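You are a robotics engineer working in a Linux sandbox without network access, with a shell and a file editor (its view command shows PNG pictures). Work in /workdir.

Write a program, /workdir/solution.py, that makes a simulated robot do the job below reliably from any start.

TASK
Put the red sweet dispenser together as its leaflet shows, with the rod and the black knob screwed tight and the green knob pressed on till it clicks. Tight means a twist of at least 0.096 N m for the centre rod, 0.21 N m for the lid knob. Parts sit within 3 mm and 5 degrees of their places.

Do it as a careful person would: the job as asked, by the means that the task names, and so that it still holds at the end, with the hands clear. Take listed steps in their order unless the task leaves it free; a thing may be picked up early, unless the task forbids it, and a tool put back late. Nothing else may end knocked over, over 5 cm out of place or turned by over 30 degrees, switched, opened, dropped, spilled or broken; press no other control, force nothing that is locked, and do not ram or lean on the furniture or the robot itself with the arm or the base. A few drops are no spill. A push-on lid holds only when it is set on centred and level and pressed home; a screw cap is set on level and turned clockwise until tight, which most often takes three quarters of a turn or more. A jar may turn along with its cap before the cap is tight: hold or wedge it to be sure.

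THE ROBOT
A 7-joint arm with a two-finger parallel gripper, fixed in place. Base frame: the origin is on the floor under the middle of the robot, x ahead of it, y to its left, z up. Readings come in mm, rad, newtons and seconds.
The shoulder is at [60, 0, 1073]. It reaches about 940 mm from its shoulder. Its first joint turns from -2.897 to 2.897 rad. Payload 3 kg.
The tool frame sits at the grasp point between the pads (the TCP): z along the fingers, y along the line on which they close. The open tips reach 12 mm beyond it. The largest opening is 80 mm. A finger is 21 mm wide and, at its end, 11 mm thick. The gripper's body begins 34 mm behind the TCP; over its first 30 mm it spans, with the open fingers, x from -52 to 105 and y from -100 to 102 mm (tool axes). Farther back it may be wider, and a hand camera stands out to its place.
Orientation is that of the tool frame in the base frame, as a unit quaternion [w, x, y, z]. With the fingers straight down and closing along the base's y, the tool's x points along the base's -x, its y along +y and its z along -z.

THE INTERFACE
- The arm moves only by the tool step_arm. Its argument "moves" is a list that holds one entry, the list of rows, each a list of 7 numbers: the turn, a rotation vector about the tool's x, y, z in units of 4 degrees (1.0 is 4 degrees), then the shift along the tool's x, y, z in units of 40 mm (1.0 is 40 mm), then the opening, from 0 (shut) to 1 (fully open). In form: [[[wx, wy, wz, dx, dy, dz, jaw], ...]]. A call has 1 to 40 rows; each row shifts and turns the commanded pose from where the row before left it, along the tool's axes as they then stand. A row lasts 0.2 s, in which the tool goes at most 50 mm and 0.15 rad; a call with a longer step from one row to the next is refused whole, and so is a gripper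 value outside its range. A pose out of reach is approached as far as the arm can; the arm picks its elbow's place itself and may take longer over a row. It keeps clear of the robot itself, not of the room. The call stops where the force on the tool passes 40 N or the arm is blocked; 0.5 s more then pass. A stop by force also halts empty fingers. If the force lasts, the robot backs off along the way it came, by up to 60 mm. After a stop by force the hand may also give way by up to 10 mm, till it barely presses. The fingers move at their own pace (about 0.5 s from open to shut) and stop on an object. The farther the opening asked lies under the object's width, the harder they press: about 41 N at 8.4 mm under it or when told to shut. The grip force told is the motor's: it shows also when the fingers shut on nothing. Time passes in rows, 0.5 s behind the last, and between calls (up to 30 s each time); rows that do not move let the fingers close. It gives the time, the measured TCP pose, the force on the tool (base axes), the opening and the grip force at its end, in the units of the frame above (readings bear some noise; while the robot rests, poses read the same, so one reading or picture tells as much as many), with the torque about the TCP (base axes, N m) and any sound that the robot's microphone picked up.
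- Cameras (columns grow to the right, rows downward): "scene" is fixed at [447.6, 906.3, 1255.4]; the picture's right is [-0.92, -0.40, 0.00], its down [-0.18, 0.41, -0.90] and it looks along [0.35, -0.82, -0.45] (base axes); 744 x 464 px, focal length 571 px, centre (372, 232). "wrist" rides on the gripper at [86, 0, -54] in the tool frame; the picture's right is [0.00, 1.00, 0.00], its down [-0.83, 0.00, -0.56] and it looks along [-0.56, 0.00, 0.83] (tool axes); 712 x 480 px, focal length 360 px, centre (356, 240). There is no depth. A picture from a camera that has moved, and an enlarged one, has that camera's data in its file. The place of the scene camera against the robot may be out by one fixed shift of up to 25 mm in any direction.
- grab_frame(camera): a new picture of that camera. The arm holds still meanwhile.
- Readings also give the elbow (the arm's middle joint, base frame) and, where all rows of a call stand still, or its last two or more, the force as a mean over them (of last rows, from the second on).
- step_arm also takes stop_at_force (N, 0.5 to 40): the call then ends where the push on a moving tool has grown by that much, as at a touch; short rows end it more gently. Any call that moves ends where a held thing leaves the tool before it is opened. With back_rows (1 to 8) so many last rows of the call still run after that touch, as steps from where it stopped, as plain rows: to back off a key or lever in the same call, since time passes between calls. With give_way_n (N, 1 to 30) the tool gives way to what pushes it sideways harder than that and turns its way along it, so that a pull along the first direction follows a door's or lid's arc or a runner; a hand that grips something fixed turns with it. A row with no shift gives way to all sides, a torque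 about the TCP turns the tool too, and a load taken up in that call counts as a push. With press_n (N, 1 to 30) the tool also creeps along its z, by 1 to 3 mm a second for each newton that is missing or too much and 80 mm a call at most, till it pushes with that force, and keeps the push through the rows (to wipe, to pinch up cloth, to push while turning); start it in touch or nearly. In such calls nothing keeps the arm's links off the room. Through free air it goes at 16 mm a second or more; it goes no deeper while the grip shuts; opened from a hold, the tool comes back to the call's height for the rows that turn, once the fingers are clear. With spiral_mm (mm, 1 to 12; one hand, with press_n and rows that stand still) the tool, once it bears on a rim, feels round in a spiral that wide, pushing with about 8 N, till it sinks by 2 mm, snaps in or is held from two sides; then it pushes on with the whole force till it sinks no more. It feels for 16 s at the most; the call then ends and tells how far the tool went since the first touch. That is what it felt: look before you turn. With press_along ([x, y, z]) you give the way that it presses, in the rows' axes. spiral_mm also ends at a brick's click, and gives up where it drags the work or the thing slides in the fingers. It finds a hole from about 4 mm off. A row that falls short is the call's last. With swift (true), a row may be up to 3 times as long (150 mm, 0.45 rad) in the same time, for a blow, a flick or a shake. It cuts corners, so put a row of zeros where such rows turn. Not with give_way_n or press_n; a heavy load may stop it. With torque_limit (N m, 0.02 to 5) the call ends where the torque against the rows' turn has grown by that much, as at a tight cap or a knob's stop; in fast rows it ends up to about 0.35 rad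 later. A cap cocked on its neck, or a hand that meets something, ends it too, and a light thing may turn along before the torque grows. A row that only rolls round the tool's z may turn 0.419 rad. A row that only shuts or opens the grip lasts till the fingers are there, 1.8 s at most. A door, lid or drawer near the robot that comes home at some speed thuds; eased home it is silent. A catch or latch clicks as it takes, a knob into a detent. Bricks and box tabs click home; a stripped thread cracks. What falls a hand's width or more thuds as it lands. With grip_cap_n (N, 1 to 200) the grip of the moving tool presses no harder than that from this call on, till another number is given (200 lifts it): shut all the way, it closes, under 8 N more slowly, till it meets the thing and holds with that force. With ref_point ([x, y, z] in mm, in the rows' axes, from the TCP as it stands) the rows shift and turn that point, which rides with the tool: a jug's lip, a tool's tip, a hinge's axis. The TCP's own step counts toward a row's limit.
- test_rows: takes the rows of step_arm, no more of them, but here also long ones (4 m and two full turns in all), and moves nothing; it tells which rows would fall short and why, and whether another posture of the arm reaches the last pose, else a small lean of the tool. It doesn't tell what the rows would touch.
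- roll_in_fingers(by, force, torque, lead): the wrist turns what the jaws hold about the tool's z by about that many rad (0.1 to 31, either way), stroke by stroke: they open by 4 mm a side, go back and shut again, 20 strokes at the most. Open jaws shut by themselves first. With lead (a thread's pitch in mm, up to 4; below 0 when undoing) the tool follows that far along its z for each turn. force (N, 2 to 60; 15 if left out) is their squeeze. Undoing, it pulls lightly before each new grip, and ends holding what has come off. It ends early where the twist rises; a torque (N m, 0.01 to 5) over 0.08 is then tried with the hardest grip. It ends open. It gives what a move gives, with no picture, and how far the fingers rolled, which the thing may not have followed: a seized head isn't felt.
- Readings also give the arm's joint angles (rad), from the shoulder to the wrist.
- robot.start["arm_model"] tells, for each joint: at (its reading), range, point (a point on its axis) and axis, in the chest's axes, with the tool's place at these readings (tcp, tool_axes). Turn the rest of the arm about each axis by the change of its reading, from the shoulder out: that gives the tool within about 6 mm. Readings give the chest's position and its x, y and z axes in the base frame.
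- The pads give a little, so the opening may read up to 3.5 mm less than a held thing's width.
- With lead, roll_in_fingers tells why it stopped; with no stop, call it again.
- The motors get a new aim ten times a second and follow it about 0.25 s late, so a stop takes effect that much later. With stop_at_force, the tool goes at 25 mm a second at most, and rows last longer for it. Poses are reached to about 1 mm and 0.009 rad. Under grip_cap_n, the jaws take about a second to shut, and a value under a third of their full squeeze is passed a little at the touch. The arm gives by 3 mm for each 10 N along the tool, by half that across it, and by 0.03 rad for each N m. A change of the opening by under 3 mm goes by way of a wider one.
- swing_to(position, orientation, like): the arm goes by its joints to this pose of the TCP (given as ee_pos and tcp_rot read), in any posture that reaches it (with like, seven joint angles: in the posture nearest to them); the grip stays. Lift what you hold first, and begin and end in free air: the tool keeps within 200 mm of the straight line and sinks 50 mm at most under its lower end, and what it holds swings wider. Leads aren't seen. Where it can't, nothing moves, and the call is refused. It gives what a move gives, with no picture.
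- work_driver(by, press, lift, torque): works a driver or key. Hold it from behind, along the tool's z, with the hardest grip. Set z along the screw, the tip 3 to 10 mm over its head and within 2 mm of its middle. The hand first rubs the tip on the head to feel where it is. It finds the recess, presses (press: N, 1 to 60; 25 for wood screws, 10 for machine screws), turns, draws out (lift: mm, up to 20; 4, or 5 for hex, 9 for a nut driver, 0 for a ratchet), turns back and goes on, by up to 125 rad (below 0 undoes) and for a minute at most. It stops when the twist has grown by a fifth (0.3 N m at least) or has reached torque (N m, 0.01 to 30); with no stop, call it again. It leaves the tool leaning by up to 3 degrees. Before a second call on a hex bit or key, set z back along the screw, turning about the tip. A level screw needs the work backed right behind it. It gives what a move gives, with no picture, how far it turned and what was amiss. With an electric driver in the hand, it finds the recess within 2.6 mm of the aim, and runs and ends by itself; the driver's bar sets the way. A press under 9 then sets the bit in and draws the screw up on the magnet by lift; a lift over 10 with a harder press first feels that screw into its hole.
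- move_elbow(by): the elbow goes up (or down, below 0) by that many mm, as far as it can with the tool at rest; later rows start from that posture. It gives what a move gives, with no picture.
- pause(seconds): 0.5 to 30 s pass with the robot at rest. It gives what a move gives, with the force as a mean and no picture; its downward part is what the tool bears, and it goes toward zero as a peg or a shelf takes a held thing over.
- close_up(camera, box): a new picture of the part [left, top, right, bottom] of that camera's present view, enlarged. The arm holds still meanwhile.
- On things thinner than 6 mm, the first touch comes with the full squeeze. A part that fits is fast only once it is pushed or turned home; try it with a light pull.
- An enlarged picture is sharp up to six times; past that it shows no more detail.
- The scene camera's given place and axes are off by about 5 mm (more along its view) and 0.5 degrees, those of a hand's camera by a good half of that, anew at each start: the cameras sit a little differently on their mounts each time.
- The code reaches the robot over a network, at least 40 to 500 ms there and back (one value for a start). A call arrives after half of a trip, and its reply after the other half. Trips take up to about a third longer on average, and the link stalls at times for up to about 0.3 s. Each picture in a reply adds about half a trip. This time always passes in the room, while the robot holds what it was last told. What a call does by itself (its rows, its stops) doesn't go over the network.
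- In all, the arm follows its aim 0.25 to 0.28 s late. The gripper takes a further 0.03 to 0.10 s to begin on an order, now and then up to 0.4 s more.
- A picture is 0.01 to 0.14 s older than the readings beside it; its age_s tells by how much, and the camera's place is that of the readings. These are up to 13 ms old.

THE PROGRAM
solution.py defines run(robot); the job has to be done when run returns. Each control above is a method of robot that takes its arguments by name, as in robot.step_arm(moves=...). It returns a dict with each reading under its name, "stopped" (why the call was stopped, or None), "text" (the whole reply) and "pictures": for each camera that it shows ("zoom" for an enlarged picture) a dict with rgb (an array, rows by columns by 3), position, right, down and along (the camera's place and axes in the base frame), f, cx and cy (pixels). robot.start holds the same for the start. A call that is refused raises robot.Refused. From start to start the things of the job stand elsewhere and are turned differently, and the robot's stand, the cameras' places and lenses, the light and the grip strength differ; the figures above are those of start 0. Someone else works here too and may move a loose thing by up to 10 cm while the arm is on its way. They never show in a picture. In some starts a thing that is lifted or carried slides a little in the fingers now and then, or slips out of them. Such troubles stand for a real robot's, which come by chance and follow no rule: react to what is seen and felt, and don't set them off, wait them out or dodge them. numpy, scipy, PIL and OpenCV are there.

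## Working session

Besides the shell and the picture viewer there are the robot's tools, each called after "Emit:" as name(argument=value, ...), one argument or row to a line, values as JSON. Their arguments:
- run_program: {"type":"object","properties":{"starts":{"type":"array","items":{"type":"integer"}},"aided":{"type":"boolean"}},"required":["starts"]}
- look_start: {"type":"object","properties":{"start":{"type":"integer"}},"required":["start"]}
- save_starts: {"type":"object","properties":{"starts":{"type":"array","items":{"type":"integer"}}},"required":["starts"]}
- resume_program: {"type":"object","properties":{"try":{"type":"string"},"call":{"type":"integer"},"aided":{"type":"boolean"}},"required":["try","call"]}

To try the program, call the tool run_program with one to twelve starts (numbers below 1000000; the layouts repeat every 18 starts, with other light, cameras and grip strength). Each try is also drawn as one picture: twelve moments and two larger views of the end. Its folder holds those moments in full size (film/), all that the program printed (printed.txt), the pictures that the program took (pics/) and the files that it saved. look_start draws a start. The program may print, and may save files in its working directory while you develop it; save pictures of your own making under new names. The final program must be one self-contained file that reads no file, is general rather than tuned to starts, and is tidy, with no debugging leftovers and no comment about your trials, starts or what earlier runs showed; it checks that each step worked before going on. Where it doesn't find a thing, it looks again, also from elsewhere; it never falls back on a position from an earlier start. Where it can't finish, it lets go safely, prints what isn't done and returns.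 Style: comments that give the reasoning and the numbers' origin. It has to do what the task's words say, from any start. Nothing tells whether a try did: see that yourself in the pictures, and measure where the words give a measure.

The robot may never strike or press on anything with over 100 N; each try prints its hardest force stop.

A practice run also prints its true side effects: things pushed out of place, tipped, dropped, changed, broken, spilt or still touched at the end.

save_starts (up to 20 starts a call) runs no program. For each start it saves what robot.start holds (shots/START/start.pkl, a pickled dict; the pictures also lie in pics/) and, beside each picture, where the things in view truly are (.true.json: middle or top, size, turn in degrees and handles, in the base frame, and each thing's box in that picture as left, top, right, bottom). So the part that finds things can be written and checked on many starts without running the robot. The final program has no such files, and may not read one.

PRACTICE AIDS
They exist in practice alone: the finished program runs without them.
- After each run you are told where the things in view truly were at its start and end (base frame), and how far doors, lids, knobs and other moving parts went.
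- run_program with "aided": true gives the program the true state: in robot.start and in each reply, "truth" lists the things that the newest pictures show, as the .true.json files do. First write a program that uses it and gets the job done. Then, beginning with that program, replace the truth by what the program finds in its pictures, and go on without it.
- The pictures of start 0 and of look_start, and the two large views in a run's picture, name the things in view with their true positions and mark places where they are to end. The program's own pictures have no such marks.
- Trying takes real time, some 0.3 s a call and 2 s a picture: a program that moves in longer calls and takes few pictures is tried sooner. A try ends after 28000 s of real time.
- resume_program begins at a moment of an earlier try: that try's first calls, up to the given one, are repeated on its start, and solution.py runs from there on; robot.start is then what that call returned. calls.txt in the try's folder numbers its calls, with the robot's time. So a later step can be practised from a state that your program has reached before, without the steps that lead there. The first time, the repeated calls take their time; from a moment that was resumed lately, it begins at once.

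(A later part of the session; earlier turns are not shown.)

```bash
cd /workdir && cat src/a_geometry.py src/b_vision.py
```

```text
"""Puts the sweet dispenser together in the order of its leaflet.

Each thing has a small model of its edges and its bulk. The edges are fitted to
the hand camera's pictures: on the table, in the fingers and in the finished
place. The bulk is what the hand is planned around. Lengths are in mm, angles
in rad unless named otherwise, and poses are 4 x 4 matrices in the base frame.
"""
import itertools
from contextlib import suppress

import cv2
import numpy as np
from scipy.optimize import least_squares
from scipy.spatial.transform import Rotation

DEG = np.pi / 180
UP = np.array([0.0, 0.0, 1.0])


class Setback(Exception):
    """A step didn't work; it is tried again from what is seen then."""


# ---------------------------------------------------------------- poses

def frame(position=(0, 0, 0), rotation=np.eye(3)):
    pose = np.eye(4)
    pose[:3, :3], pose[:3, 3] = rotation, position
    return pose


def shift(x=0.0, y=0.0, z=0.0):
    return frame((x, y, z))


def turn(x=0.0, y=0.0, z=0.0):
    return frame(rotation=cv2.Rodrigues(np.array([x, y, z], float))[0])


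def inverse(pose):
    return frame(-pose[:3, :3].T @ pose[:3, 3], pose[:3, :3].T)


def carry(pose, points):
    return np.asarray(points, float) @ pose[:3, :3].T + pose[:3, 3]


def nudge(six):
    return shift(*six[:3]) @ turn(*six[3:])


def rotvec(pose):
    return Rotation.from_matrix(pose[:3, :3]).as_rotvec()


def length(vectors):
    return np.linalg.norm(vectors, axis=-1)


def unit(vectors):
    return vectors / (length(vectors)[..., None] + 1e-12)


def wrap(angle):
    return (angle + np.pi) % (2 * np.pi) - np.pi


def heading(pose):
    return np.arctan2(pose[1, 0], pose[0, 0])


def tilt(pose):
    return np.arccos(np.clip(pose[2, 2], -1, 1))


def apart(a, b):
    return length(a[:3, 3] - b[:3, 3])


def swing(a, b):
    """The shortest turn that takes direction a to direction b."""
    axis = np.cross(a, b)
    return turn(*unit(axis) * np.arctan2(length(axis), np.dot(a, b)))


DOWN = turn(y=np.pi)    # fingers down, camera on the robot's side


def hand(yaw, lean=0.0):
    """A downward tool; with lean its fingers point away from the camera's side."""
    return turn(z=yaw) @ DOWN @ turn(y=-lean)


# ---------------------------------------------------------------- shapes

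def arc(radius, z, x=0.0, y=0.0, span=(0, 360)):
    """Points and tangents of a level circle, or of a part of it."""
    count = max(48, int(radius * (span[1] - span[0]) * DEG / 1.5))
    a = np.linspace(*span, count, endpoint=False) * DEG
    return (np.c_[x + radius * np.cos(a), y + radius * np.sin(a), np.full(count, z)],
            np.c_[-np.sin(a), np.cos(a), np.zeros(count)])


def line(a, b, step=1.5):
    a, b = np.array(a, float), np.array(b, float)
    count = max(2, int(length(b - a) / step))
    along = (np.arange(count) + 0.5) / count
    return a + along[:, None] * (b - a), np.tile(unit(b - a), (count, 1))


def spoke(degrees, r0, r1, z):
    c, s = np.cos(degrees * DEG), np.sin(degrees * DEG)
    return line((r0 * c, r0 * s, z), (r1 * c, r1 * s, z))


def outline(*corners):
    return [line(a, b) for a, b in zip(corners, corners[1:] + corners[:1])]


class Shape:
    """A thing in its own frame, whose origin is the middle of its foot.

    edges: its sharp edges. tubes: round solids (inner radius, outer radius,
    bottom, top). boxes: solids (low corner, high corner). walls: round sides
    whose outline shows (radius, bottom, radius, top). core: points inside it,
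    which show its colour from any side. opaque: the tubes that can't be seen
    through, where those aren't all.
    """

    def __init__(self, edges=(), tubes=(), boxes=(), walls=(), colour=None, core=(),
                 opaque=None):
        self.points = np.vstack([np.zeros((0, 3))] + [e[0] for e in edges])
        self.tangents = np.vstack([np.zeros((0, 3))] + [e[1] for e in edges])
        self.tubes, self.boxes, self.walls = tubes, np.array(boxes, float), walls
        self.colour, self.opaque = colour, opaque or tubes
        self.core = np.vstack([np.zeros((0, 3))] + [e[0][::4] for e in core])
        self.hull = np.vstack([self.points[::4]] + [arc(outer, z)[0][::4] for _, outer, *ends in tubes
                                                    for z in np.linspace(*ends, 3)])
        self.middle = np.array([0, 0, self.hull[:, 2].max(initial=0) / 2])
        self.radius = length(self.hull - self.middle).max(initial=0)

    def edges(self, eye, most):
        """Of about `most` points on edges and side outlines, those that can be seen from eye."""
        points, tangents = [self.points], [self.tangents]
        for r0, z0, r1, z1 in self.walls:
            away = length(eye[:2])
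            if away > 1.2 * max(r0, r1):
                for side in (-1, 1):
                    a = np.arctan2(eye[1], eye[0]) + side * np.arccos(r1 / away)
                    c, s = np.cos(a), np.sin(a)
                    p, t = line((r0 * c, r0 * s, z0), (r1 * c, r1 * s, z1))
                    points.append(p)
                    tangents.append(t)
        every = 1 + sum(map(len, points)) // most
        points, tangents = np.vstack(points)[::every], np.vstack(tangents)[::every]
        seen = ~self.hides(points, eye)
        return points[seen], tangents[seen]

    def hides(self, points, eye, skin=0.4):
        """Which points have this solid between them and eye."""
        hidden = np.zeros(len(points), bool)
        ray = eye - points
        ray[abs(ray) < 1e-9] = 1e-9

        def slab(axis, low, high):
            t = (np.array([[low + skin], [high - skin]]) - points[:, axis]) / ray[:, axis]
            return t.min(0), t.max(0)

        def barrel(radius):
            a, b = (ray[:, :2] ** 2).sum(1), (ray[:, :2] * points[:, :2]).sum(1)
            root = np.sqrt(np.maximum(b * b - a * ((points[:, :2] ** 2).sum(1) - radius ** 2), 0))
            return (-b - root) / a, (-b + root) / a

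        def common(*spans):
            return (np.max([s[0] for s in spans], 0).clip(0),
                    np.min([s[1] for s in spans], 0).clip(max=1))

        for inner, outer, bottom, top in self.opaque:
            enter, leave = common(slab(2, bottom, top), barrel(outer - skin))
            bore = barrel(inner + skin)
            hidden |= (enter < leave) & ~((inner > 0) & (bore[0] <= enter) & (leave <= bore[1]))
        for low, high in self.boxes:
            enter, leave = common(*(slab(k, low[k], high[k]) for k in range(3)))
            hidden |= enter < leave
        return hidden

    def distance(self, points):
        """How far each point is from the solid (below 0 inside it)."""
        def beyond(*excess):
            return (np.sqrt(sum(np.maximum(e, 0) ** 2 for e in excess))
                    + np.minimum(np.maximum.reduce(excess), 0))

        x, y, z = np.moveaxis(points, -1, 0)
        radius = np.hypot(x, y)
        found = [beyond(np.maximum(inner - radius, radius - outer) if inner else radius - outer,
                        np.maximum(bottom - z, z - top))
                 for inner, outer, bottom, top in self.tubes]
        found += [beyond(*(np.maximum(a - v, v - b) for a, v, b in zip(low, (x, y, z), high)))
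                  for low, high in self.boxes]
        return np.minimum.reduce(found)


def stacked(layers):
    """One shape for (shape, height) pairs on a common axis; only the lowest has boxes."""
    def lifted(tubes, z):
        return [(inner, outer, bottom + z, top + z) for inner, outer, bottom, top in tubes]

    return Shape(edges=[(shape.points + z * UP, shape.tangents) for shape, z in layers],
                 tubes=[t for shape, z in layers for t in lifted(shape.tubes, z)],
                 opaque=[t for shape, z in layers for t in lifted(shape.opaque, z)],
                 walls=[(r0, z0 + z, r1, z1 + z) for shape, z in layers for r0, z0, r1, z1 in shape.walls],
                 boxes=layers[0][0].boxes)


# All sizes below were measured in enlarged pictures taken from several sides.
# The dispenser's frame has x away from the chute and the side box towards -y.
STUD_TOP = 110.5
PIN = (0.0, -93.8)
TRAY_RING = (-109.0, 0.0)
BASE = Shape(
    edges=[arc(58.8, 102.7), arc(56.5, 103.4), arc(54.5, 101.3), arc(48.8, 94.5),
           arc(3, STUD_TOP), arc(3.75, 70.6, *PIN),
           arc(27.5, 12.4, *TRAY_RING), arc(30.6, 12.3, *TRAY_RING),
           line((-144, -34, 6), (-144, 34, 6)),
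           *(line((-143, y, 6), (-70, y, 6)) for y in (-35, 35)),
           spoke(155, 23, 41, 65.6), spoke(205, 23, 41, 65.6)],
    tubes=[(0, 65.7, 0, 11), (0, 58.8, 0, 65.6), (48.8, 58.8, 65, 94.5), (54.5, 58.8, 94, 101.6),
           (56, 58.8, 101, 103), (0, 5.5, 65, 102), (0, 3.3, 102, STUD_TOP)],
    boxes=[((-19, -112, 0), (19, -55, 60)), ((-144, -35, 0), (-55, 35, 6)),
           ((-83, -19, 44), (-55, 19, 60)), ((-2.5, -96, 60), (2.5, -91, 71))],
    colour="red",
    core=[arc(50, 100), arc(52, 20), arc(35, 50), arc(15, 3, *TRAY_RING), arc(10, 30, 0, -98),
          arc(12, 50, 0, -75), arc(10, 10, 0, -98)])

# The table top, and in its frame the shelving at its right edge and the wall behind.
TABLE_FRONT = Shape(edges=[line((-300, -413, 0), (-300, 413, 0))])
TABLE_SIDES = Shape(edges=[line((-300, y, 0), (300, y, 0)) for y in (-413, 413)])
TABLE = Shape(boxes=[((-300, -413, -40), (300, 413, 0))])
SHELVING = Shape(boxes=[((-177, -900, 28), (320, -421, 65)), ((-179, -900, 28), (-167, -421, 143)),
                        ((-119, -900, 348), (320, -421, 465)), ((305, -900, 0), (500, 900, 900))])

# The leaflet is an A3 card that leans back from its lower edge; its stand fills the room behind.
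LEAFLET_LEAN = 30 * DEG
LEAFLET = Shape(edges=outline((0, -210, 0), (0, 210, 0), (0, 210, 297), (0, -210, 297)),
                boxes=[((0, -210, 0), (100, 210, 297))])
BOARD = Shape(edges=outline((-85, -30, 12), (85, -30, 12), (85, 30, 12), (-85, 30, 12)),
              boxes=[((-85, -30, 0), (85, 30, 12))], colour="wood",
              core=[line((-78, y, 9), (78, y, 9)) for y in (-20, 20)])

# The parts' edges are rounded off, so they show about 1 mm inside the parts' full heights.
GEAR = Shape(edges=[arc(12, 18.7), arc(5.9, 19.3), arc(12, 4.3), arc(37.8, 3.8)],
             tubes=[(6, 37.5, 0, 3.8), (6, 12, 0, 19)], walls=[(12, 4.5, 12, 18.7)],
             colour="yellow", core=[arc(30, 3), arc(18, 3)])
WHEEL = Shape(edges=[arc(18, 24.9), arc(12.5, 25.4), arc(44.8, 12.9), arc(44.8, 0.3)],
              tubes=[(12.5, 44.8, 0.3, 13), (12.5, 18, 0.3, 25)], walls=[(17.9, 14, 17.9, 24.9)],
              colour="white", core=[arc(43, 12), arc(15.2, 24)])
# The guard's plate spans 240 degrees; in its place the gap faces +x.
GUARD = Shape(edges=[arc(23.9, 13.5), arc(18.6, 14.2), arc(48.2, 2, span=(60, 300)),
                     spoke(60, 25, 48, 2), spoke(300, 25, 48, 2)],
              tubes=[(18.6, 48, 0, 2.2), (18.6, 24, 0, 13.8)], walls=[(24, 3, 24, 13.5)],
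              colour="blue", core=[arc(38, 2, span=(66, 294)), arc(21.3, 13)])
ROD = Shape(edges=[arc(8.9, 98.9), arc(9, 0), arc(3, 126.8)],
            tubes=[(0, 9, 0, 99), (0, 3.9, 99, 126), (0, 3, 99, 127)],
            walls=[(9, 0, 9, 99), (3.95, 100, 3.95, 126)])
# Of the clear drum, mainly a frosted band at each end shows.
DRUM = Shape(edges=[arc(50.65, z) for z in (0.3, 3.3, 106.4, 109.4)]
             + [arc(53.8, z) for z in (-0.5, 3.1, 106, 108.8)],
             tubes=[(50.7, 54, 0, 110)], opaque=[(50.7, 53.8, 0, 3), (50.7, 53.8, 106.3, 109)])
LID = Shape(edges=[arc(19.5, 22.9), arc(4.4, 23.4), arc(58.8, 8.8), arc(58.8, 0.2)],
            tubes=[(0, 58.8, 0, 9), (0, 19.5, 0, 23.1)], walls=[(19.5, 10, 19.5, 22.9)],
            colour="red", core=[arc(50, 8), arc(30, 8)])
BLACK_KNOB = Shape(edges=[arc(15, 18.2), arc(15, 0.5)], tubes=[(0, 15, 0.5, 18.4)],
                   walls=[(14.9, 1, 14.9, 18)], colour="black", core=[arc(10, 15), arc(10, 6)])
GREEN_KNOB = Shape(edges=[arc(17, 22.5), arc(17, 0.6)], tubes=[(0, 17, 0.6, 22.7)],
                   walls=[(16.8, 1, 16.8, 22)], colour="green", core=[arc(12, 19), arc(12, 8)])
CUP = Shape(edges=[arc(27.4, 33.3), arc(25.8, 33.8), arc(24.9, 0)],
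            tubes=[(25.5, 26, 0, 33.4), (0, 24.9, 0, 2)], walls=[(25.1, 0, 27.4, 33.3)])

# ---------------------------------------------------------------- seeing

# The hand camera's nominal place on the tool; columns: right, down, along.
MOUNT = frame((86.1, 0, -53.7), [[0, -0.8269, -0.5624], [1, 0, 0], [0, -0.5624, 0.8269]])
DIRECTIONS = 8      # edge directions that a search tells apart


def finger_boxes(opening):
    """Pad, slanted stem and root of both fingers, as corner points in the tool frame."""
    sections = [(11, 0, 11), (-8, 0, 14), (-27, 14, 27), (-36, 14, 27)]     # z, inner y, outer y
    return [np.array([(x, side * (opening / 2 + y), z) for z, *ys in pair for y in ys
                      for x in (-10.5, 10.5)])
            for side in (-1, 1) for pair in zip(sections, sections[1:])]


class View:
    """One picture. error is the camera's offset on its mount, shared by all its pictures."""

    def __init__(self, picture, error, opening=None):
        axes = np.array([picture[k] for k in ("right", "down", "along")], float).T
        self.given = frame(picture["position"], Rotation.from_matrix(axes).as_matrix())
        self.error, self.f = error, picture["f"]
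        self.centre = np.array([picture["cx"], picture["cy"]]) - 0.5
        self.image = cv2.GaussianBlur(picture["rgb"].astype(np.float32), (0, 0), 1.0)
        self.tool = self.given @ inverse(MOUNT)
        self.free = np.zeros(self.image.shape[:2], np.uint8)
        self.free[4:-4, 4:-4] = 1
        self.cache = {}
        if opening is not None:
            for corners in finger_boxes(opening):
                # 1 mm more all round covers what the finger's model leaves out.
                corners = corners + np.sign(corners - corners.mean(0))
                hull = cv2.convexHull(self.project(carry(self.tool, corners)).astype(np.int32))
                cv2.fillConvexPoly(self.free, hull, 0)

    @property
    def pose(self):
        return self.given @ nudge(self.error)

    @property
    def eye(self):
        return self.pose[:3, 3]

    def project(self, points, pose=None):
        local = carry(inverse(self.pose if pose is None else pose), points)
        return local[..., :2] / np.maximum(local[..., 2:], 1.0) * self.f + self.centre

    def scale(self, point):
        """Pixels for each mm at this point."""
        return self.f / max(carry(inverse(self.pose), point)[2], 30.0)

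    def pixels(self, points, shifts=np.zeros((1, 3))):
        """Flat pixel numbers for each shift and point; those outside land on the masked border."""
        back = inverse(self.pose)
        x, y, depth = (carry(back, points).T.astype(np.float32)[:, None]
                       + (back[:3, :3] @ shifts.T).astype(np.float32)[..., None])
        scale = np.float32(self.f) / np.maximum(depth, 1)
        rows, columns = self.free.shape
        u, v = ((a * scale + float(c + 0.5)).clip(0, n - 1).astype(np.int32)
                for a, c, n in zip((x, y), self.centre, (columns, rows)))
        return v * columns + u

    def shows(self, points):
        return self.free.take(self.pixels(points)[0]) > 0

    def normals(self, points, tangents):
        along = unit(self.project(points + 0.2 * tangents) - self.project(points))
        return np.c_[along[:, 1], -along[:, 0]]

    def edge_maps(self, slack):
        """For each direction, how clear an edge (0 to 1) lies within slack pixels."""
        if "edges" not in self.cache:
            gx, gy = (cv2.Sobel(self.image, cv2.CV_32F, *d, scale=1 / 8) for d in ((1, 0), (0, 1)))
            xx, yy, xy = (gx * gx).sum(2), (gy * gy).sum(2), (gx * gy).sum(2)
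            contrast = np.hypot(xx - yy, 2 * xy) / (self.image.mean(2) + 40) ** 2
            # Grain and soft shadows change by under 1.5 % a pixel, the drum's rim by 4 %.
            strength = contrast ** 2 / (contrast ** 2 + 0.02 ** 4)
            angle = np.arctan2(2 * xy, xx - yy)
            self.cache["edges"] = [
                (255 * strength * np.cos(angle - 2 * np.pi * k / DIRECTIONS).clip(0) ** 2)
                .astype(np.uint8) for k in range(DIRECTIONS)]
        if slack not in self.cache:
            disc = cv2.getStructuringElement(cv2.MORPH_ELLIPSE, (2 * slack + 1,) * 2)
            maps = [cv2.dilate(m, disc) for m in self.cache["edges"]]
            # Clutter has edges in all directions; a true edge has none across it.
            self.cache[slack] = np.array([cv2.addWeighted(m, 1, maps[k - DIRECTIONS // 2], -0.4, 0)
                                          for k, m in enumerate(maps)])
        return self.cache[slack]

    def colour(self, name):
        """Where the picture has this colour. Ratios of channels outlast changes of light."""
        if name not in self.cache:
            red, green, blue = np.moveaxis(np.log(self.image + 4), 2, 0)
            a, b = red - green, blue - green
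            table = (a < -0.07) & (a > -0.3) & (b - a > 0.02) & (b < 0.1) & (self.free > 0)
            light = green - np.median(green[table] if table.mean() > 0.03 else green)
            grey = (abs(a + 0.05) < 0.17) & (abs(b) < 0.2)
            self.cache.update(
                red=(a > 0.42) & (abs(b) < 0.3), yellow=(a > 0) & (a < 0.5) & (b < -0.5),
                wood=(a > 0.08) & (a < 0.42) & (b < -0.18) & (b > -0.7),
                blue=(a < -0.3) & (b > 0.24), green=(a < -0.32) & (b < -0.22),
                white=grey & (light > 0.1), black=grey & (light < -0.33), grey=grey)
        return self.cache[name]


def unhidden(points, eye, hiders):
    seen = np.ones(len(points), bool)
    for shape, pose in hiders:
        seen &= ~shape.hides(carry(inverse(pose), points), carry(inverse(pose), eye))
    return seen


def thinned(count, most):
    return np.linspace(0, count - 1, min(count, most)).astype(int)


def visible_edges(shape, pose, view, hiders=(), most=400):
    """Up to `most` edge points (own frame) that face the view, and their normals in it."""
    points, tangents = shape.edges(carry(inverse(pose), view.eye), 2 * most)
    chosen = thinned(len(points), most)
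    chosen = chosen[unhidden(carry(pose, points[chosen]), view.eye, hiders)]
    points, tangents = points[chosen], tangents[chosen]
    return points, view.normals(carry(pose, points), tangents @ pose[:3, :3].T)


def colour_share(shape, pose, views, shifts, hiders=(), most=24):
    """How much of the thing would have its colour at each shift from pose."""
    if not shape.colour:
        return np.ones(len(shifts))
    coloured, sampled = np.zeros(len(shifts)), np.zeros(len(shifts))
    core = carry(pose, shape.core[thinned(len(shape.core), most)])
    for view in views:
        at = view.pixels(core[unhidden(core, view.eye, hiders)], shifts)
        free = view.free.take(at)
        shaded = shape.colour == "white" and apart(view.pose, pose) < 200     # by the hand
        coloured += (view.colour("grey" if shaded else shape.colour).take(at) * free).sum(1)
        sampled += free.sum(1)
    return coloured / np.maximum(sampled, 1)


def match(shape, pose, views, shifts=np.zeros((1, 3)), slack=0.0, hiders=(), most=400, least=0.3):
    """How well (0 to 1) edges and colour agree with the thing at each shift from pose.

    slack is how far, in mm, an edge may be off. Where under the share `least`
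    of the edges is in view, the score drops, so that it can't be high by chance.
    """
    found, sought = np.zeros(len(shifts)), np.zeros(len(shifts))
    for view in views:
        points, normals = visible_edges(shape, pose, view, hiders, most)
        maps = view.edge_maps(int(np.clip(round(slack * view.scale(pose[:3, 3])), 1, 8)))
        kind = np.rint(np.arctan2(normals[:, 1], normals[:, 0]) / np.pi * DIRECTIONS).astype(int)
        at = view.pixels(carry(pose, points), shifts)
        free = view.free.take(at)
        found += (maps.take(at + kind % DIRECTIONS * view.free.size) * free).sum(1) / 255
        sought += free.sum(1)
    score = found / np.maximum(sought, least * min(most, len(shape.points)))
    # Highlights bleach up to a third of a glossy part.
    return score * (colour_share(shape, pose, views, shifts, hiders, most // 4) / 0.7).clip(max=1)


def grid(radius, step, first=(1, 0, 0), second=(0, 1, 0)):
    steps = np.arange(-(radius // step), radius // step + 1) * step
    a, b = (g.reshape(-1, 1) for g in np.meshgrid(steps, steps))
    return a * np.array(first) + b * np.array(second)


def best_match(shape, poses, views, shifts, slack, hiders=(), most=120):
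    """The best of these poses under these shifts: (score, pose)."""
    best = (0.0, poses[0])
    for pose in poses:
        scores = match(shape, pose, views, shifts, slack, hiders, most)
        if scores.max() > best[0]:
            # With slack the best shifts form a plateau; its middle is the answer.
            top = shifts[scores.argmax()]
            plateau = (scores > 0.97 * scores.max()) & (length(shifts - top) < 3 * slack + 0.1)
            best = (scores.max(), shift(*shifts[plateau].mean(0)) @ pose)
    return best


def nearest_edges(view, at, normals, window):
    """From each pixel in `at`, the signed distance to the edge along its normal, and a weight."""
    steps = np.arange(-np.ceil(window) - 1, np.ceil(window) + 1.1, 0.5)
    across = (at[:, None] + normals[:, None] * steps[:, None]).astype(np.float32)
    along = np.c_[-normals[:, 1], normals[:, 0]].astype(np.float32)[:, None]
    profile = sum(cv2.remap(view.image, across + k * along, None, cv2.INTER_LINEAR)
                  for k in (-1, 0, 1)) / 3
    slope = length(profile[:, 2:] - profile[:, :-2])
    left, mid, right = slope[:, :-2], slope[:, 1:-1], slope[:, 2:]
    contrast = mid / (profile.mean((1, 2))[:, None] + 40)
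    peaks = (mid >= left) & (mid > right)
    merit = peaks * np.sqrt(contrast) * np.exp(-(steps[2:-2] / window) ** 2)
    i, k = np.arange(len(at)), merit.argmax(1)
    fine = (left[i, k] - right[i, k]) / (left[i, k] - 2 * mid[i, k] + right[i, k] - 1e-9) / 4
    weight = peaks[i, k] * contrast[i, k] ** 4 / (contrast[i, k] ** 4 + 0.02 ** 4)
    return steps[2:-2][k] + fine.clip(-0.25, 0.25), weight


def fit(shape, pose, views, spread, hiders=(), windows=(2.0, 1.5, 1.0, 0.8, 0.6, 0.6),
        camera_spread=None):
    """The pose near `pose` at which the model's edges lie on those of the pictures.

    spread: how far each shift (mm) and turn (degrees) of the thing's own frame
    may be off; 0 keeps it. With camera_spread the camera's offset is fitted too.
    """
    units = np.array([1, 1, 1, DEG, DEG, DEG])
    sigma = np.r_[spread * units, np.zeros(6) if camera_spread is None else camera_spread * units]
    loose = np.flatnonzero(sigma)
    x = np.r_[np.zeros(6), views[0].error]
    for window in windows:
        normal, pull = np.diag(np.ones(len(loose))), -x[loose] / sigma[loose]
        for view in views:
            now = pose @ nudge(x[:6])
            points, normals = visible_edges(shape, now, view, hiders, max(400, len(shape.points) // 3))
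            seen = view.shows(carry(now, points))
            points, normals = points[seen], normals[seen]
            if len(points) < 8:
                continue

            def pixels(y):
                return view.project(carry(pose @ nudge(y[:6]), points), view.given @ nudge(y[6:]))

            at, reach = pixels(x), max(window * view.scale(now[:3, 3]), 1.5)
            miss, weight = nearest_edges(view, at, normals, reach)
            # Neighbouring points share their errors, so each counts as good to 1.5 pixels only.
            weight = weight / (1 + (miss / (0.4 * reach)) ** 2) ** 2 / 1.5 ** 2
            slopes = np.array([((pixels(x + 0.01 * sigma * (np.arange(12) == k)) - at) * normals)
                               .sum(1) * 100 for k in loose])
            normal += (slopes * weight) @ slopes.T
            pull += (slopes * weight) @ miss
        x[loose] += np.linalg.solve(normal, pull) * sigma[loose]
        views[0].error[:] = x[6:]
    return pose @ nudge(x[:6])


def search(shape, attitudes, views, spots):
    """Rough poses of the thing standing at these spots in any of these attitudes, best first.

    Its outline is taken to stay the same within a tile of 56 mm.
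    """
    found = {}
    for attitude in attitudes:
        likely = spots[colour_share(shape, attitude, views, spots) > 0.3]
        for tile in np.unique(np.rint(likely[:, :2] / 56), axis=0):
            pose = shift(*tile * 56, spots[0, 2]) @ attitude
            seeing = [v for v in views if v.shows(pose[:3, 3] + grid(28, 28)).any()]
            best = best_match(shape, [pose], seeing, grid(28, 3.5), 2.3, most=64)
            found[tuple(tile)] = max(best, found.get(tuple(tile), best), key=lambda f: f[0])
    return [pose for score, pose in sorted(found.values(), key=lambda f: -f[0]) if score > 0.1]


CAMERA_SPREAD = np.array([3, 3, 3, 0.4, 0.4, 0.4])      # mm and degrees, from the data sheet


def calibrate(site, views):
    """Fits the dispenser's pose and the camera's offset on its mount to the same pictures.

    The rim has several edges close together, which a fit from afar would mix
    up. So each picture is first matched by itself, and the offset that explains
    their disagreement is the start for the common fit.
    """
    error = views[0].error
    marks = BASE.points[::15]
    seen = []
    for view in views:
        poses = [site @ shift(z=z) @ turn(z=yaw * DEG) for z in range(-8, 9, 2) for yaw in (-2, 0, 2)]
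        _, pose = best_match(BASE, poses, [view], grid(8, 1), 0.5, most=200)
        pose = fit(BASE, pose, [view], np.array([2, 2, 2, 0, 0, 1.5]), windows=(1.5, 1.2, 1, 0.8))
        shown = marks[view.shows(carry(pose, marks))]
        seen.append((view, shown, view.project(carry(pose, shown))))
    sigma = np.r_[5, 5, 2, 1e-3, 1e-3, 2, CAMERA_SPREAD] * np.tile([1, 1, 1, DEG, DEG, DEG], 2)

    def misses(x):
        return np.concatenate([x / sigma] + [
            (view.project(carry(site @ nudge(x[:6]), shown), view.given @ nudge(x[6:])) - at).ravel()
            for view, shown, at in seen])

    x = least_squares(misses, np.r_[np.zeros(6), error], x_scale=sigma, loss="soft_l1").x
    error[:] = x[6:]
    site = shift(*carry(site, x[:3])) @ turn(z=heading(site) + x[5])
    return fit(BASE, site, views, np.array([3, 3, 2, 0, 0, 1]), camera_spread=CAMERA_SPREAD,
               windows=(1.2, 1.0, 0.8, 0.8, 0.6, 0.6))
```

```bash
cd /workdir && cat src/c_arm.py src/d_plan.py
```

```text
# ---------------------------------------------------------------- moving

def partway(a, b, share):
    return shift(*(b[:3, 3] - a[:3, 3]) * share) @ a @ turn(*rotvec(inverse(a) @ b) * share)


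def between(a, b, step, turn_step):
    """Poses on the straight way from a to b, without a."""
    count = max(1, int(np.ceil(max(apart(a, b) / step,
                                   length(rotvec(inverse(a) @ b)) / turn_step))))
    return [partway(a, b, k / count) for k in range(1, count + 1)]


class Arm:
    """The robot's controls in terms of poses.

    Rows go on from the commanded pose, which the robot doesn't tell. The tool
    sticks up to 1 mm to either side of it, so `aim` averages the readings.
    """

    def __init__(self, robot):
        self.robot = robot
        self.error = np.zeros(6)        # of the hand camera on its mount
        self.offset = np.zeros(3)       # of the pose readings against the camera's places
        self.heard = ""
        self.take(robot.start)
        self.jaw = 0.0 if robot.start["grip_force"] > 5 else min(self.width / 80, 1.0)

    def take(self, reply, goal=None):
        """Notes a reply; goal is the commanded pose where that is known."""
        w, x, y, z = reply["tcp_rot"]
        self.pose = frame(reply["ee_pos"] + self.offset,
                          Rotation.from_quat([x, y, z, w]).as_matrix())
        self.reply, self.width = reply, reply["grip_width"]
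        self.force = np.array(reply.get("mean force", reply["force"]))
        self.heard += "".join(text for text in reply["text"].splitlines() if text.startswith("heard"))
        if goal is None:
            self.aim, self.samples = self.pose, 0
        else:
            self.samples += 1
            self.aim = partway(goal, self.pose, max(1 / self.samples, 0.25))
        return reply

    def rows(self, poses):
        changes = [inverse(a) @ b for a, b in zip([self.aim] + poses, poses)]
        return [np.r_[rotvec(c) / (4 * DEG), c[:3, 3] / 40, self.jaw].tolist() for c in changes]

    def follow(self, poses, step=40.0, turn_step=0.13, rest=0, **options):
        """Goes through these poses, then rests for some rows; tells whether it got there."""
        poses = [p for a, b in zip([self.aim] + poses, poses) for p in between(a, b, step, turn_step)]
        poses += poses[-1:] * rest
        while poses:
            now, poses = poses[:40], poses[40:]
            reply = self.robot.step_arm(moves=[self.rows(now)], **options)
            whole = not reply["stopped"] and "out of reach" not in reply["text"]
            self.take(reply, now[-1] if whole and "press_n" not in options else None)
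            if not whole:
                return False
        return True

    def swing_to(self, pose, joints):
        """Goes to the pose by the joints, into the posture nearest to the given one."""
        x, y, z, w = Rotation.from_matrix(pose[:3, :3]).as_quat()
        reply = self.robot.swing_to(position=(pose[:3, 3] - self.offset).tolist(),
                                    orientation=[w, x, y, z], like=joints.tolist())
        self.take(reply, None if reply["stopped"] else pose)
        return not reply["stopped"]

    def grip(self, opening):
        self.jaw = float(np.clip(opening / 80, 0, 1))
        self.follow([self.aim])

    def look(self, point=None, radius=0.0):
        """A picture of the hand camera, enlarged to the ball round point if there is one."""
        if point is None:
            picture = self.robot.grab_frame(camera="wrist")["pictures"]["wrist"]
        else:
            lens = self.robot.start["pictures"]["wrist"]
            size = np.array(lens["rgb"].shape[1::-1])
            *across, depth = carry(inverse(self.pose @ MOUNT @ nudge(self.error)), point)
            scale = lens["f"] / max(depth, 1)
            half = size / 2 * np.clip(2 * radius * scale / size[1], 1 / 6, 1)
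            middle = np.clip(np.array(across) * scale + size / 2, half, size - half)
            box = np.rint(np.r_[middle - half, middle + half]).astype(int).tolist()
            picture = self.robot.close_up(camera="wrist", box=box)["pictures"]["zoom"]
        view = View(picture, self.error, self.width)
        # Everything is measured by the camera, so its idea of the tool's place counts.
        change = view.tool[:3, 3] - self.pose[:3, 3]
        self.offset, self.aim, self.pose = self.offset + change, shift(*change) @ self.aim, view.tool
        return view


# ---------------------------------------------------------------- planning

SHOULDER = np.array([60.0, 0.0, 1073.0])
# From the arm model of robot.start: shoulder to elbow, elbow to wrist, the
# wrist's offset from the tool's axis, and the TCP's distance from that offset.
UPPER_ARM, FOREARM, WRIST_OFFSET, HAND_LENGTH = 326.6, 392.8, 88.0, 207.0
ROLL_LIMITS = (-3.648, 2.077)       # the last joint; 0 has the camera on the robot's side
ROLL_MIDDLE = sum(ROLL_LIMITS) / 2


def dot(a, b):
    return (a * b).sum(-1, keepdims=True)


def posture(poses):
    """For tool poses: elbow, wrist, skew, last joint's angle, and whether the arm reaches them.

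    The elbow is taken to stay up. The wrist's place depends on the forearm's
    direction, and that on the wrist's place; a few rounds settle both. Skew is
    the sideways lean of a nearly straight wrist, for which the forearm has to spin.
    """
    x, z = poses[:, :3, 0], poses[:, :3, 2]
    wrist = flange = poses[:, :3, 3] - HAND_LENGTH * z
    for _ in range(4):
        span = length(wrist - SHOULDER)[:, None]
        out = unit((wrist - SHOULDER) * (1, 1, 0))
        rise = np.arcsin((wrist - SHOULDER)[:, 2:] / span)
        lift, drop = (np.arccos(np.clip((a * a + span * span - b * b) / (2 * a * span), -1, 1))
                      for a, b in ((UPPER_ARM, FOREARM), (FOREARM, UPPER_ARM)))
        elbow = SHOULDER + UPPER_ARM * (out * np.cos(rise + lift) + UP * np.sin(rise + lift))
        pitch = rise - drop - 12.1 * DEG        # the forearm is cranked at the elbow
        side = np.cross(UP, out)
        hinge = np.cross(out * np.cos(pitch) + UP * np.sin(pitch), z)
        bend = dot(hinge, side)
        # With a straight wrist the hinge is undefined, and the elbow gives way instead.
        offset = unit(np.cross(z, hinge * np.tanh(bend / 0.1) + 0.05 * side))
        wrist = flange - WRIST_OFFSET * offset
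    roll = np.arctan2(dot(np.cross(x, offset), z), -dot(x, offset))[:, 0]
    roll = ROLL_MIDDLE + wrap(roll - ROLL_MIDDLE)
    # 11 mm short of a straight arm, and 0.15 to 0.25 rad inside the joints' limits.
    reached = ((span[:, 0] < UPPER_ARM + FOREARM - 11) & (span[:, 0] > 240) & (bend[:, 0] > -0.4)
               & (roll > ROLL_LIMITS[0] + 0.25) & (roll < ROLL_LIMITS[1] - 0.25))
    return elbow, wrist, (abs(dot(z, side)) * (bend < 0.2))[:, 0], roll, reached


def joints(pose):
    """About the joint angles of the elbow-up posture; 14.6 and 26.7 degrees are the links' cranks."""
    elbow, wrist, _, roll, _ = (values[0] for values in posture(pose[None]))
    out, upper = unit((wrist - SHOULDER) * (1, 1, 0)), unit(elbow - SHOULDER)
    lift = np.arctan2(upper @ out, upper[2]) - 14.6 * DEG
    bend = np.arccos(upper @ unit(wrist - elbow)) + 26.7 * DEG
    lean = np.arctan2(pose[:3, 2] @ out, -pose[2, 2])
    return np.array([bearing(wrist), lift, 0, bend, 0, np.pi - lift - bend - lean, roll])


def skin(low, high, step, gap):
    """Points on the faces of a box, each with the gap that it has to keep."""
    axes = [np.linspace(a, b, int(np.ceil((b - a) / step)) + 1) for a, b in zip(low, high)]
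    points = np.stack(np.meshgrid(*axes), -1).reshape(-1, 3)
    points = points[((points == low) | (points == high)).any(1)]
    return np.c_[points, np.full(len(points), gap)]


# The hand in the tool frame, from the data sheet, pictures and touch: its palm, which bulges
# beside the fingers, its body, the box on its back, the camera and its bracket, the plug
# on its side, and the round last links.
HAND = np.vstack(
    [skin((-23, 30, -34), (23, 102, -23), 12, 1), skin((-23, -102, -34), (23, -30, -30), 12, 1),
     skin((-23, -102, -46), (23, 102, -34), 13, 2), skin((-32, -102, -100), (32, 102, -46), 22, 5),
     skin((-52, -19, -98), (-32, 19, -46), 13, 4), skin((79, -14, -82), (109, 14, -49), 16, 4),
     skin((-32, -104, -150), (32, 104, -100), 35, 8)]
    + [(x, 0, -100 + 0.4 * (x - 30), 22) for x in (45, 60, 75)]
    + [(0, 0, z, radius) for z, radius in ((-125, 50), (-150, 52), (-180, 60), (-215, 62),
                                           (-250, 62))])
# One finger from its pad's face outward: the tip, and the stem, which is twice as thick.
FINGER = np.vstack([skin((-10.5, 0, -3), (10.5, 12, 11), 11, 0), skin((-10.5, 4, -25), (10.5, 24, -3), 11, 0)])


def hand_points(opening):
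    """The hand with its fingers at this opening."""
    finger = FINGER + (0, opening / 2, 0, 0)
    return np.vstack([HAND, finger, finger * (1, -1, 1, 1)])


def clearance(poses, points, obstacles):
    """For each tool pose, how near (mm) the points on the tool and the forearm come to anything.

    Out of reach counts as deep inside.
    """
    poses = np.array(poses)
    elbow, wrist, _, _, reached = posture(poses)
    nearest = np.full(len(poses), -1e3)
    poses, elbow, wrist = poses[reached], elbow[reached, None], wrist[reached, None]
    placed = points[:, :3] @ poses[:, :3, :3].transpose(0, 2, 1) + poses[:, None, :3, 3]
    placed = np.hstack([placed, wrist + np.linspace(0, 1, 8)[:, None] * (elbow - wrist)])
    gaps = np.r_[points[:, 3], np.full(8, 75.0)]
    nearest[reached] = np.min([(shape.distance(carry(inverse(pose), placed)) - gaps).min(1)
                               for shape, pose in obstacles], 0)
    return nearest


def bearing(point):
    return np.arctan2(point[1] - SHOULDER[1], point[0] - SHOULDER[0])


def polar(pose):
    """Bearing, radius and height about the shoulder, and yaw (unwrapped), pitch and roll."""
    point = pose[:3, 3]
    yaw, pitch, roll = Rotation.from_matrix((pose @ DOWN)[:3, :3]).as_euler("ZYX")
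    yaw = wrap(yaw - bearing(point) + ROLL_MIDDLE) - ROLL_MIDDLE
    return np.array([bearing(point), length((point - SHOULDER)[:2]), point[2], yaw, pitch, roll])


def unpolar(values):
    angle, radius, height, yaw, pitch, roll = values
    return (shift(*SHOULDER[:2]) @ turn(z=angle) @ shift(radius, 0, height) @ turn(z=yaw)
            @ turn(y=pitch) @ turn(x=roll) @ DOWN)


def hops(corners):
    """The way through these polar corners as short hops, each a list of poses 20 mm apart.

    A hop by the joints bulges by about 6 mm over 130 mm of reach or height, and
    hardly at all in bearing and yaw.
    """
    found = []
    for p, q in zip(corners, corners[1:]):
        count = int(np.ceil(length((q - p) * (150, 1, 1, 50, 250, 250)) / 130))
        steps = int(np.ceil(length((q - p) * (max(p[1], q[1]), 1, 1, 170, 250, 250)) / 20 / max(count, 1)))
        found += [[unpolar(p + (q - p) * (k + (i + 1) / steps) / count) for i in range(steps)]
                  for k in range(count)]
    return found


ROOM = 20.0     # the air that the hand keeps round itself where it can


def open_route(start, goal, points, obstacles):
    """Hops from start to goal, each with its least clearance, or None.

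    The way is as low as the things below allow. Going round the shoulder keeps
    it in reach and the last joint inside its range.
    """
    a, b = polar(start), polar(goal)
    ways = [[a, b]]
    for rise, radius in itertools.product((0, 30, 60, 100, 150, 220), (1e3, 680, 560, 440)):
        ups = [np.r_[p[:2], max(a[2], b[2]) + rise, p[3:]] for p in (a, b)]
        ins = [np.r_[p[0], min(p[1], radius), p[2:]] for p in ups]
        ways += [[a, ups[0], *ins, ups[1], b], [a, *ins, b]][:1 + (radius < max(a[1], b[1]))]
    # Where a lean would fold the wrist too far on the way, the hand goes upright in between.
    ways += [[a, *(p * (1, 1, 1, 1, 0, 0) for p in way[1:-1]), b] for way in ways[1:]]
    at_ends = clearance([start, goal], points, obstacles)
    best, best_shortfall = None, np.inf
    for way in map(hops, ways):
        if not way:
            return []
        poses = np.vstack(way)
        # Near the two ends there can't be more room than they have themselves.
        away = np.array([length(poses[:, :3, 3] - end[:3, 3]) for end in (start, goal)])
        wanted = np.minimum((at_ends[:, None] - 2 + 0.2 * away).min(0), ROOM)
        needed = np.minimum((np.minimum(at_ends, 3)[:, None] - 4 + 0.04 * away).min(0), 3)
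        found = clearance(poses, points, obstacles)
        shortfall = (wanted - found).max()
        if shortfall < best_shortfall and (found > needed).all():
            least = np.minimum(found, np.r_[at_ends[0], found[:-1]])
            least = np.minimum.reduceat(least, np.cumsum([0] + [len(hop) for hop in way[:-1]]))
            best, best_shortfall = list(zip(way, least)), shortfall
            if shortfall <= 0:
                break
    return best


def way_out(pose, points, obstacles):
    """Small shifts from a cramped pose to one with room: each frees the hand most, or lifts it."""
    steps = np.array([s for s in itertools.product((-6, 0, 6), (-6, 0, 6), (0, 6)) if any(s)])
    poses, room = [pose], clearance([pose], points, obstacles)[0]
    while room < ROOM and len(poses) < 40:
        onward = [shift(*step) @ poses[-1] for step in steps]
        found = clearance(onward, points, obstacles)
        k = np.argmax(found + 0.1 * steps[:, 2])
        if found[k] < min(room, 2) - 0.2:
            break
        poses.append(onward[k])
        room = found[k]
    return poses


def route(start, goal, points, obstacles):
    """As open_route; where that finds none, the hand first works free of what hems in its ends."""
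    way = open_route(start, goal, points, obstacles)
    if way is None:
        out, back = (way_out(end, points, obstacles) for end in (start, goal))
        way = open_route(out[-1], back[-1], points, obstacles)
        if way is not None:
            return [(out, 0)] + way + [(back[::-1], 0)]
    return way
```

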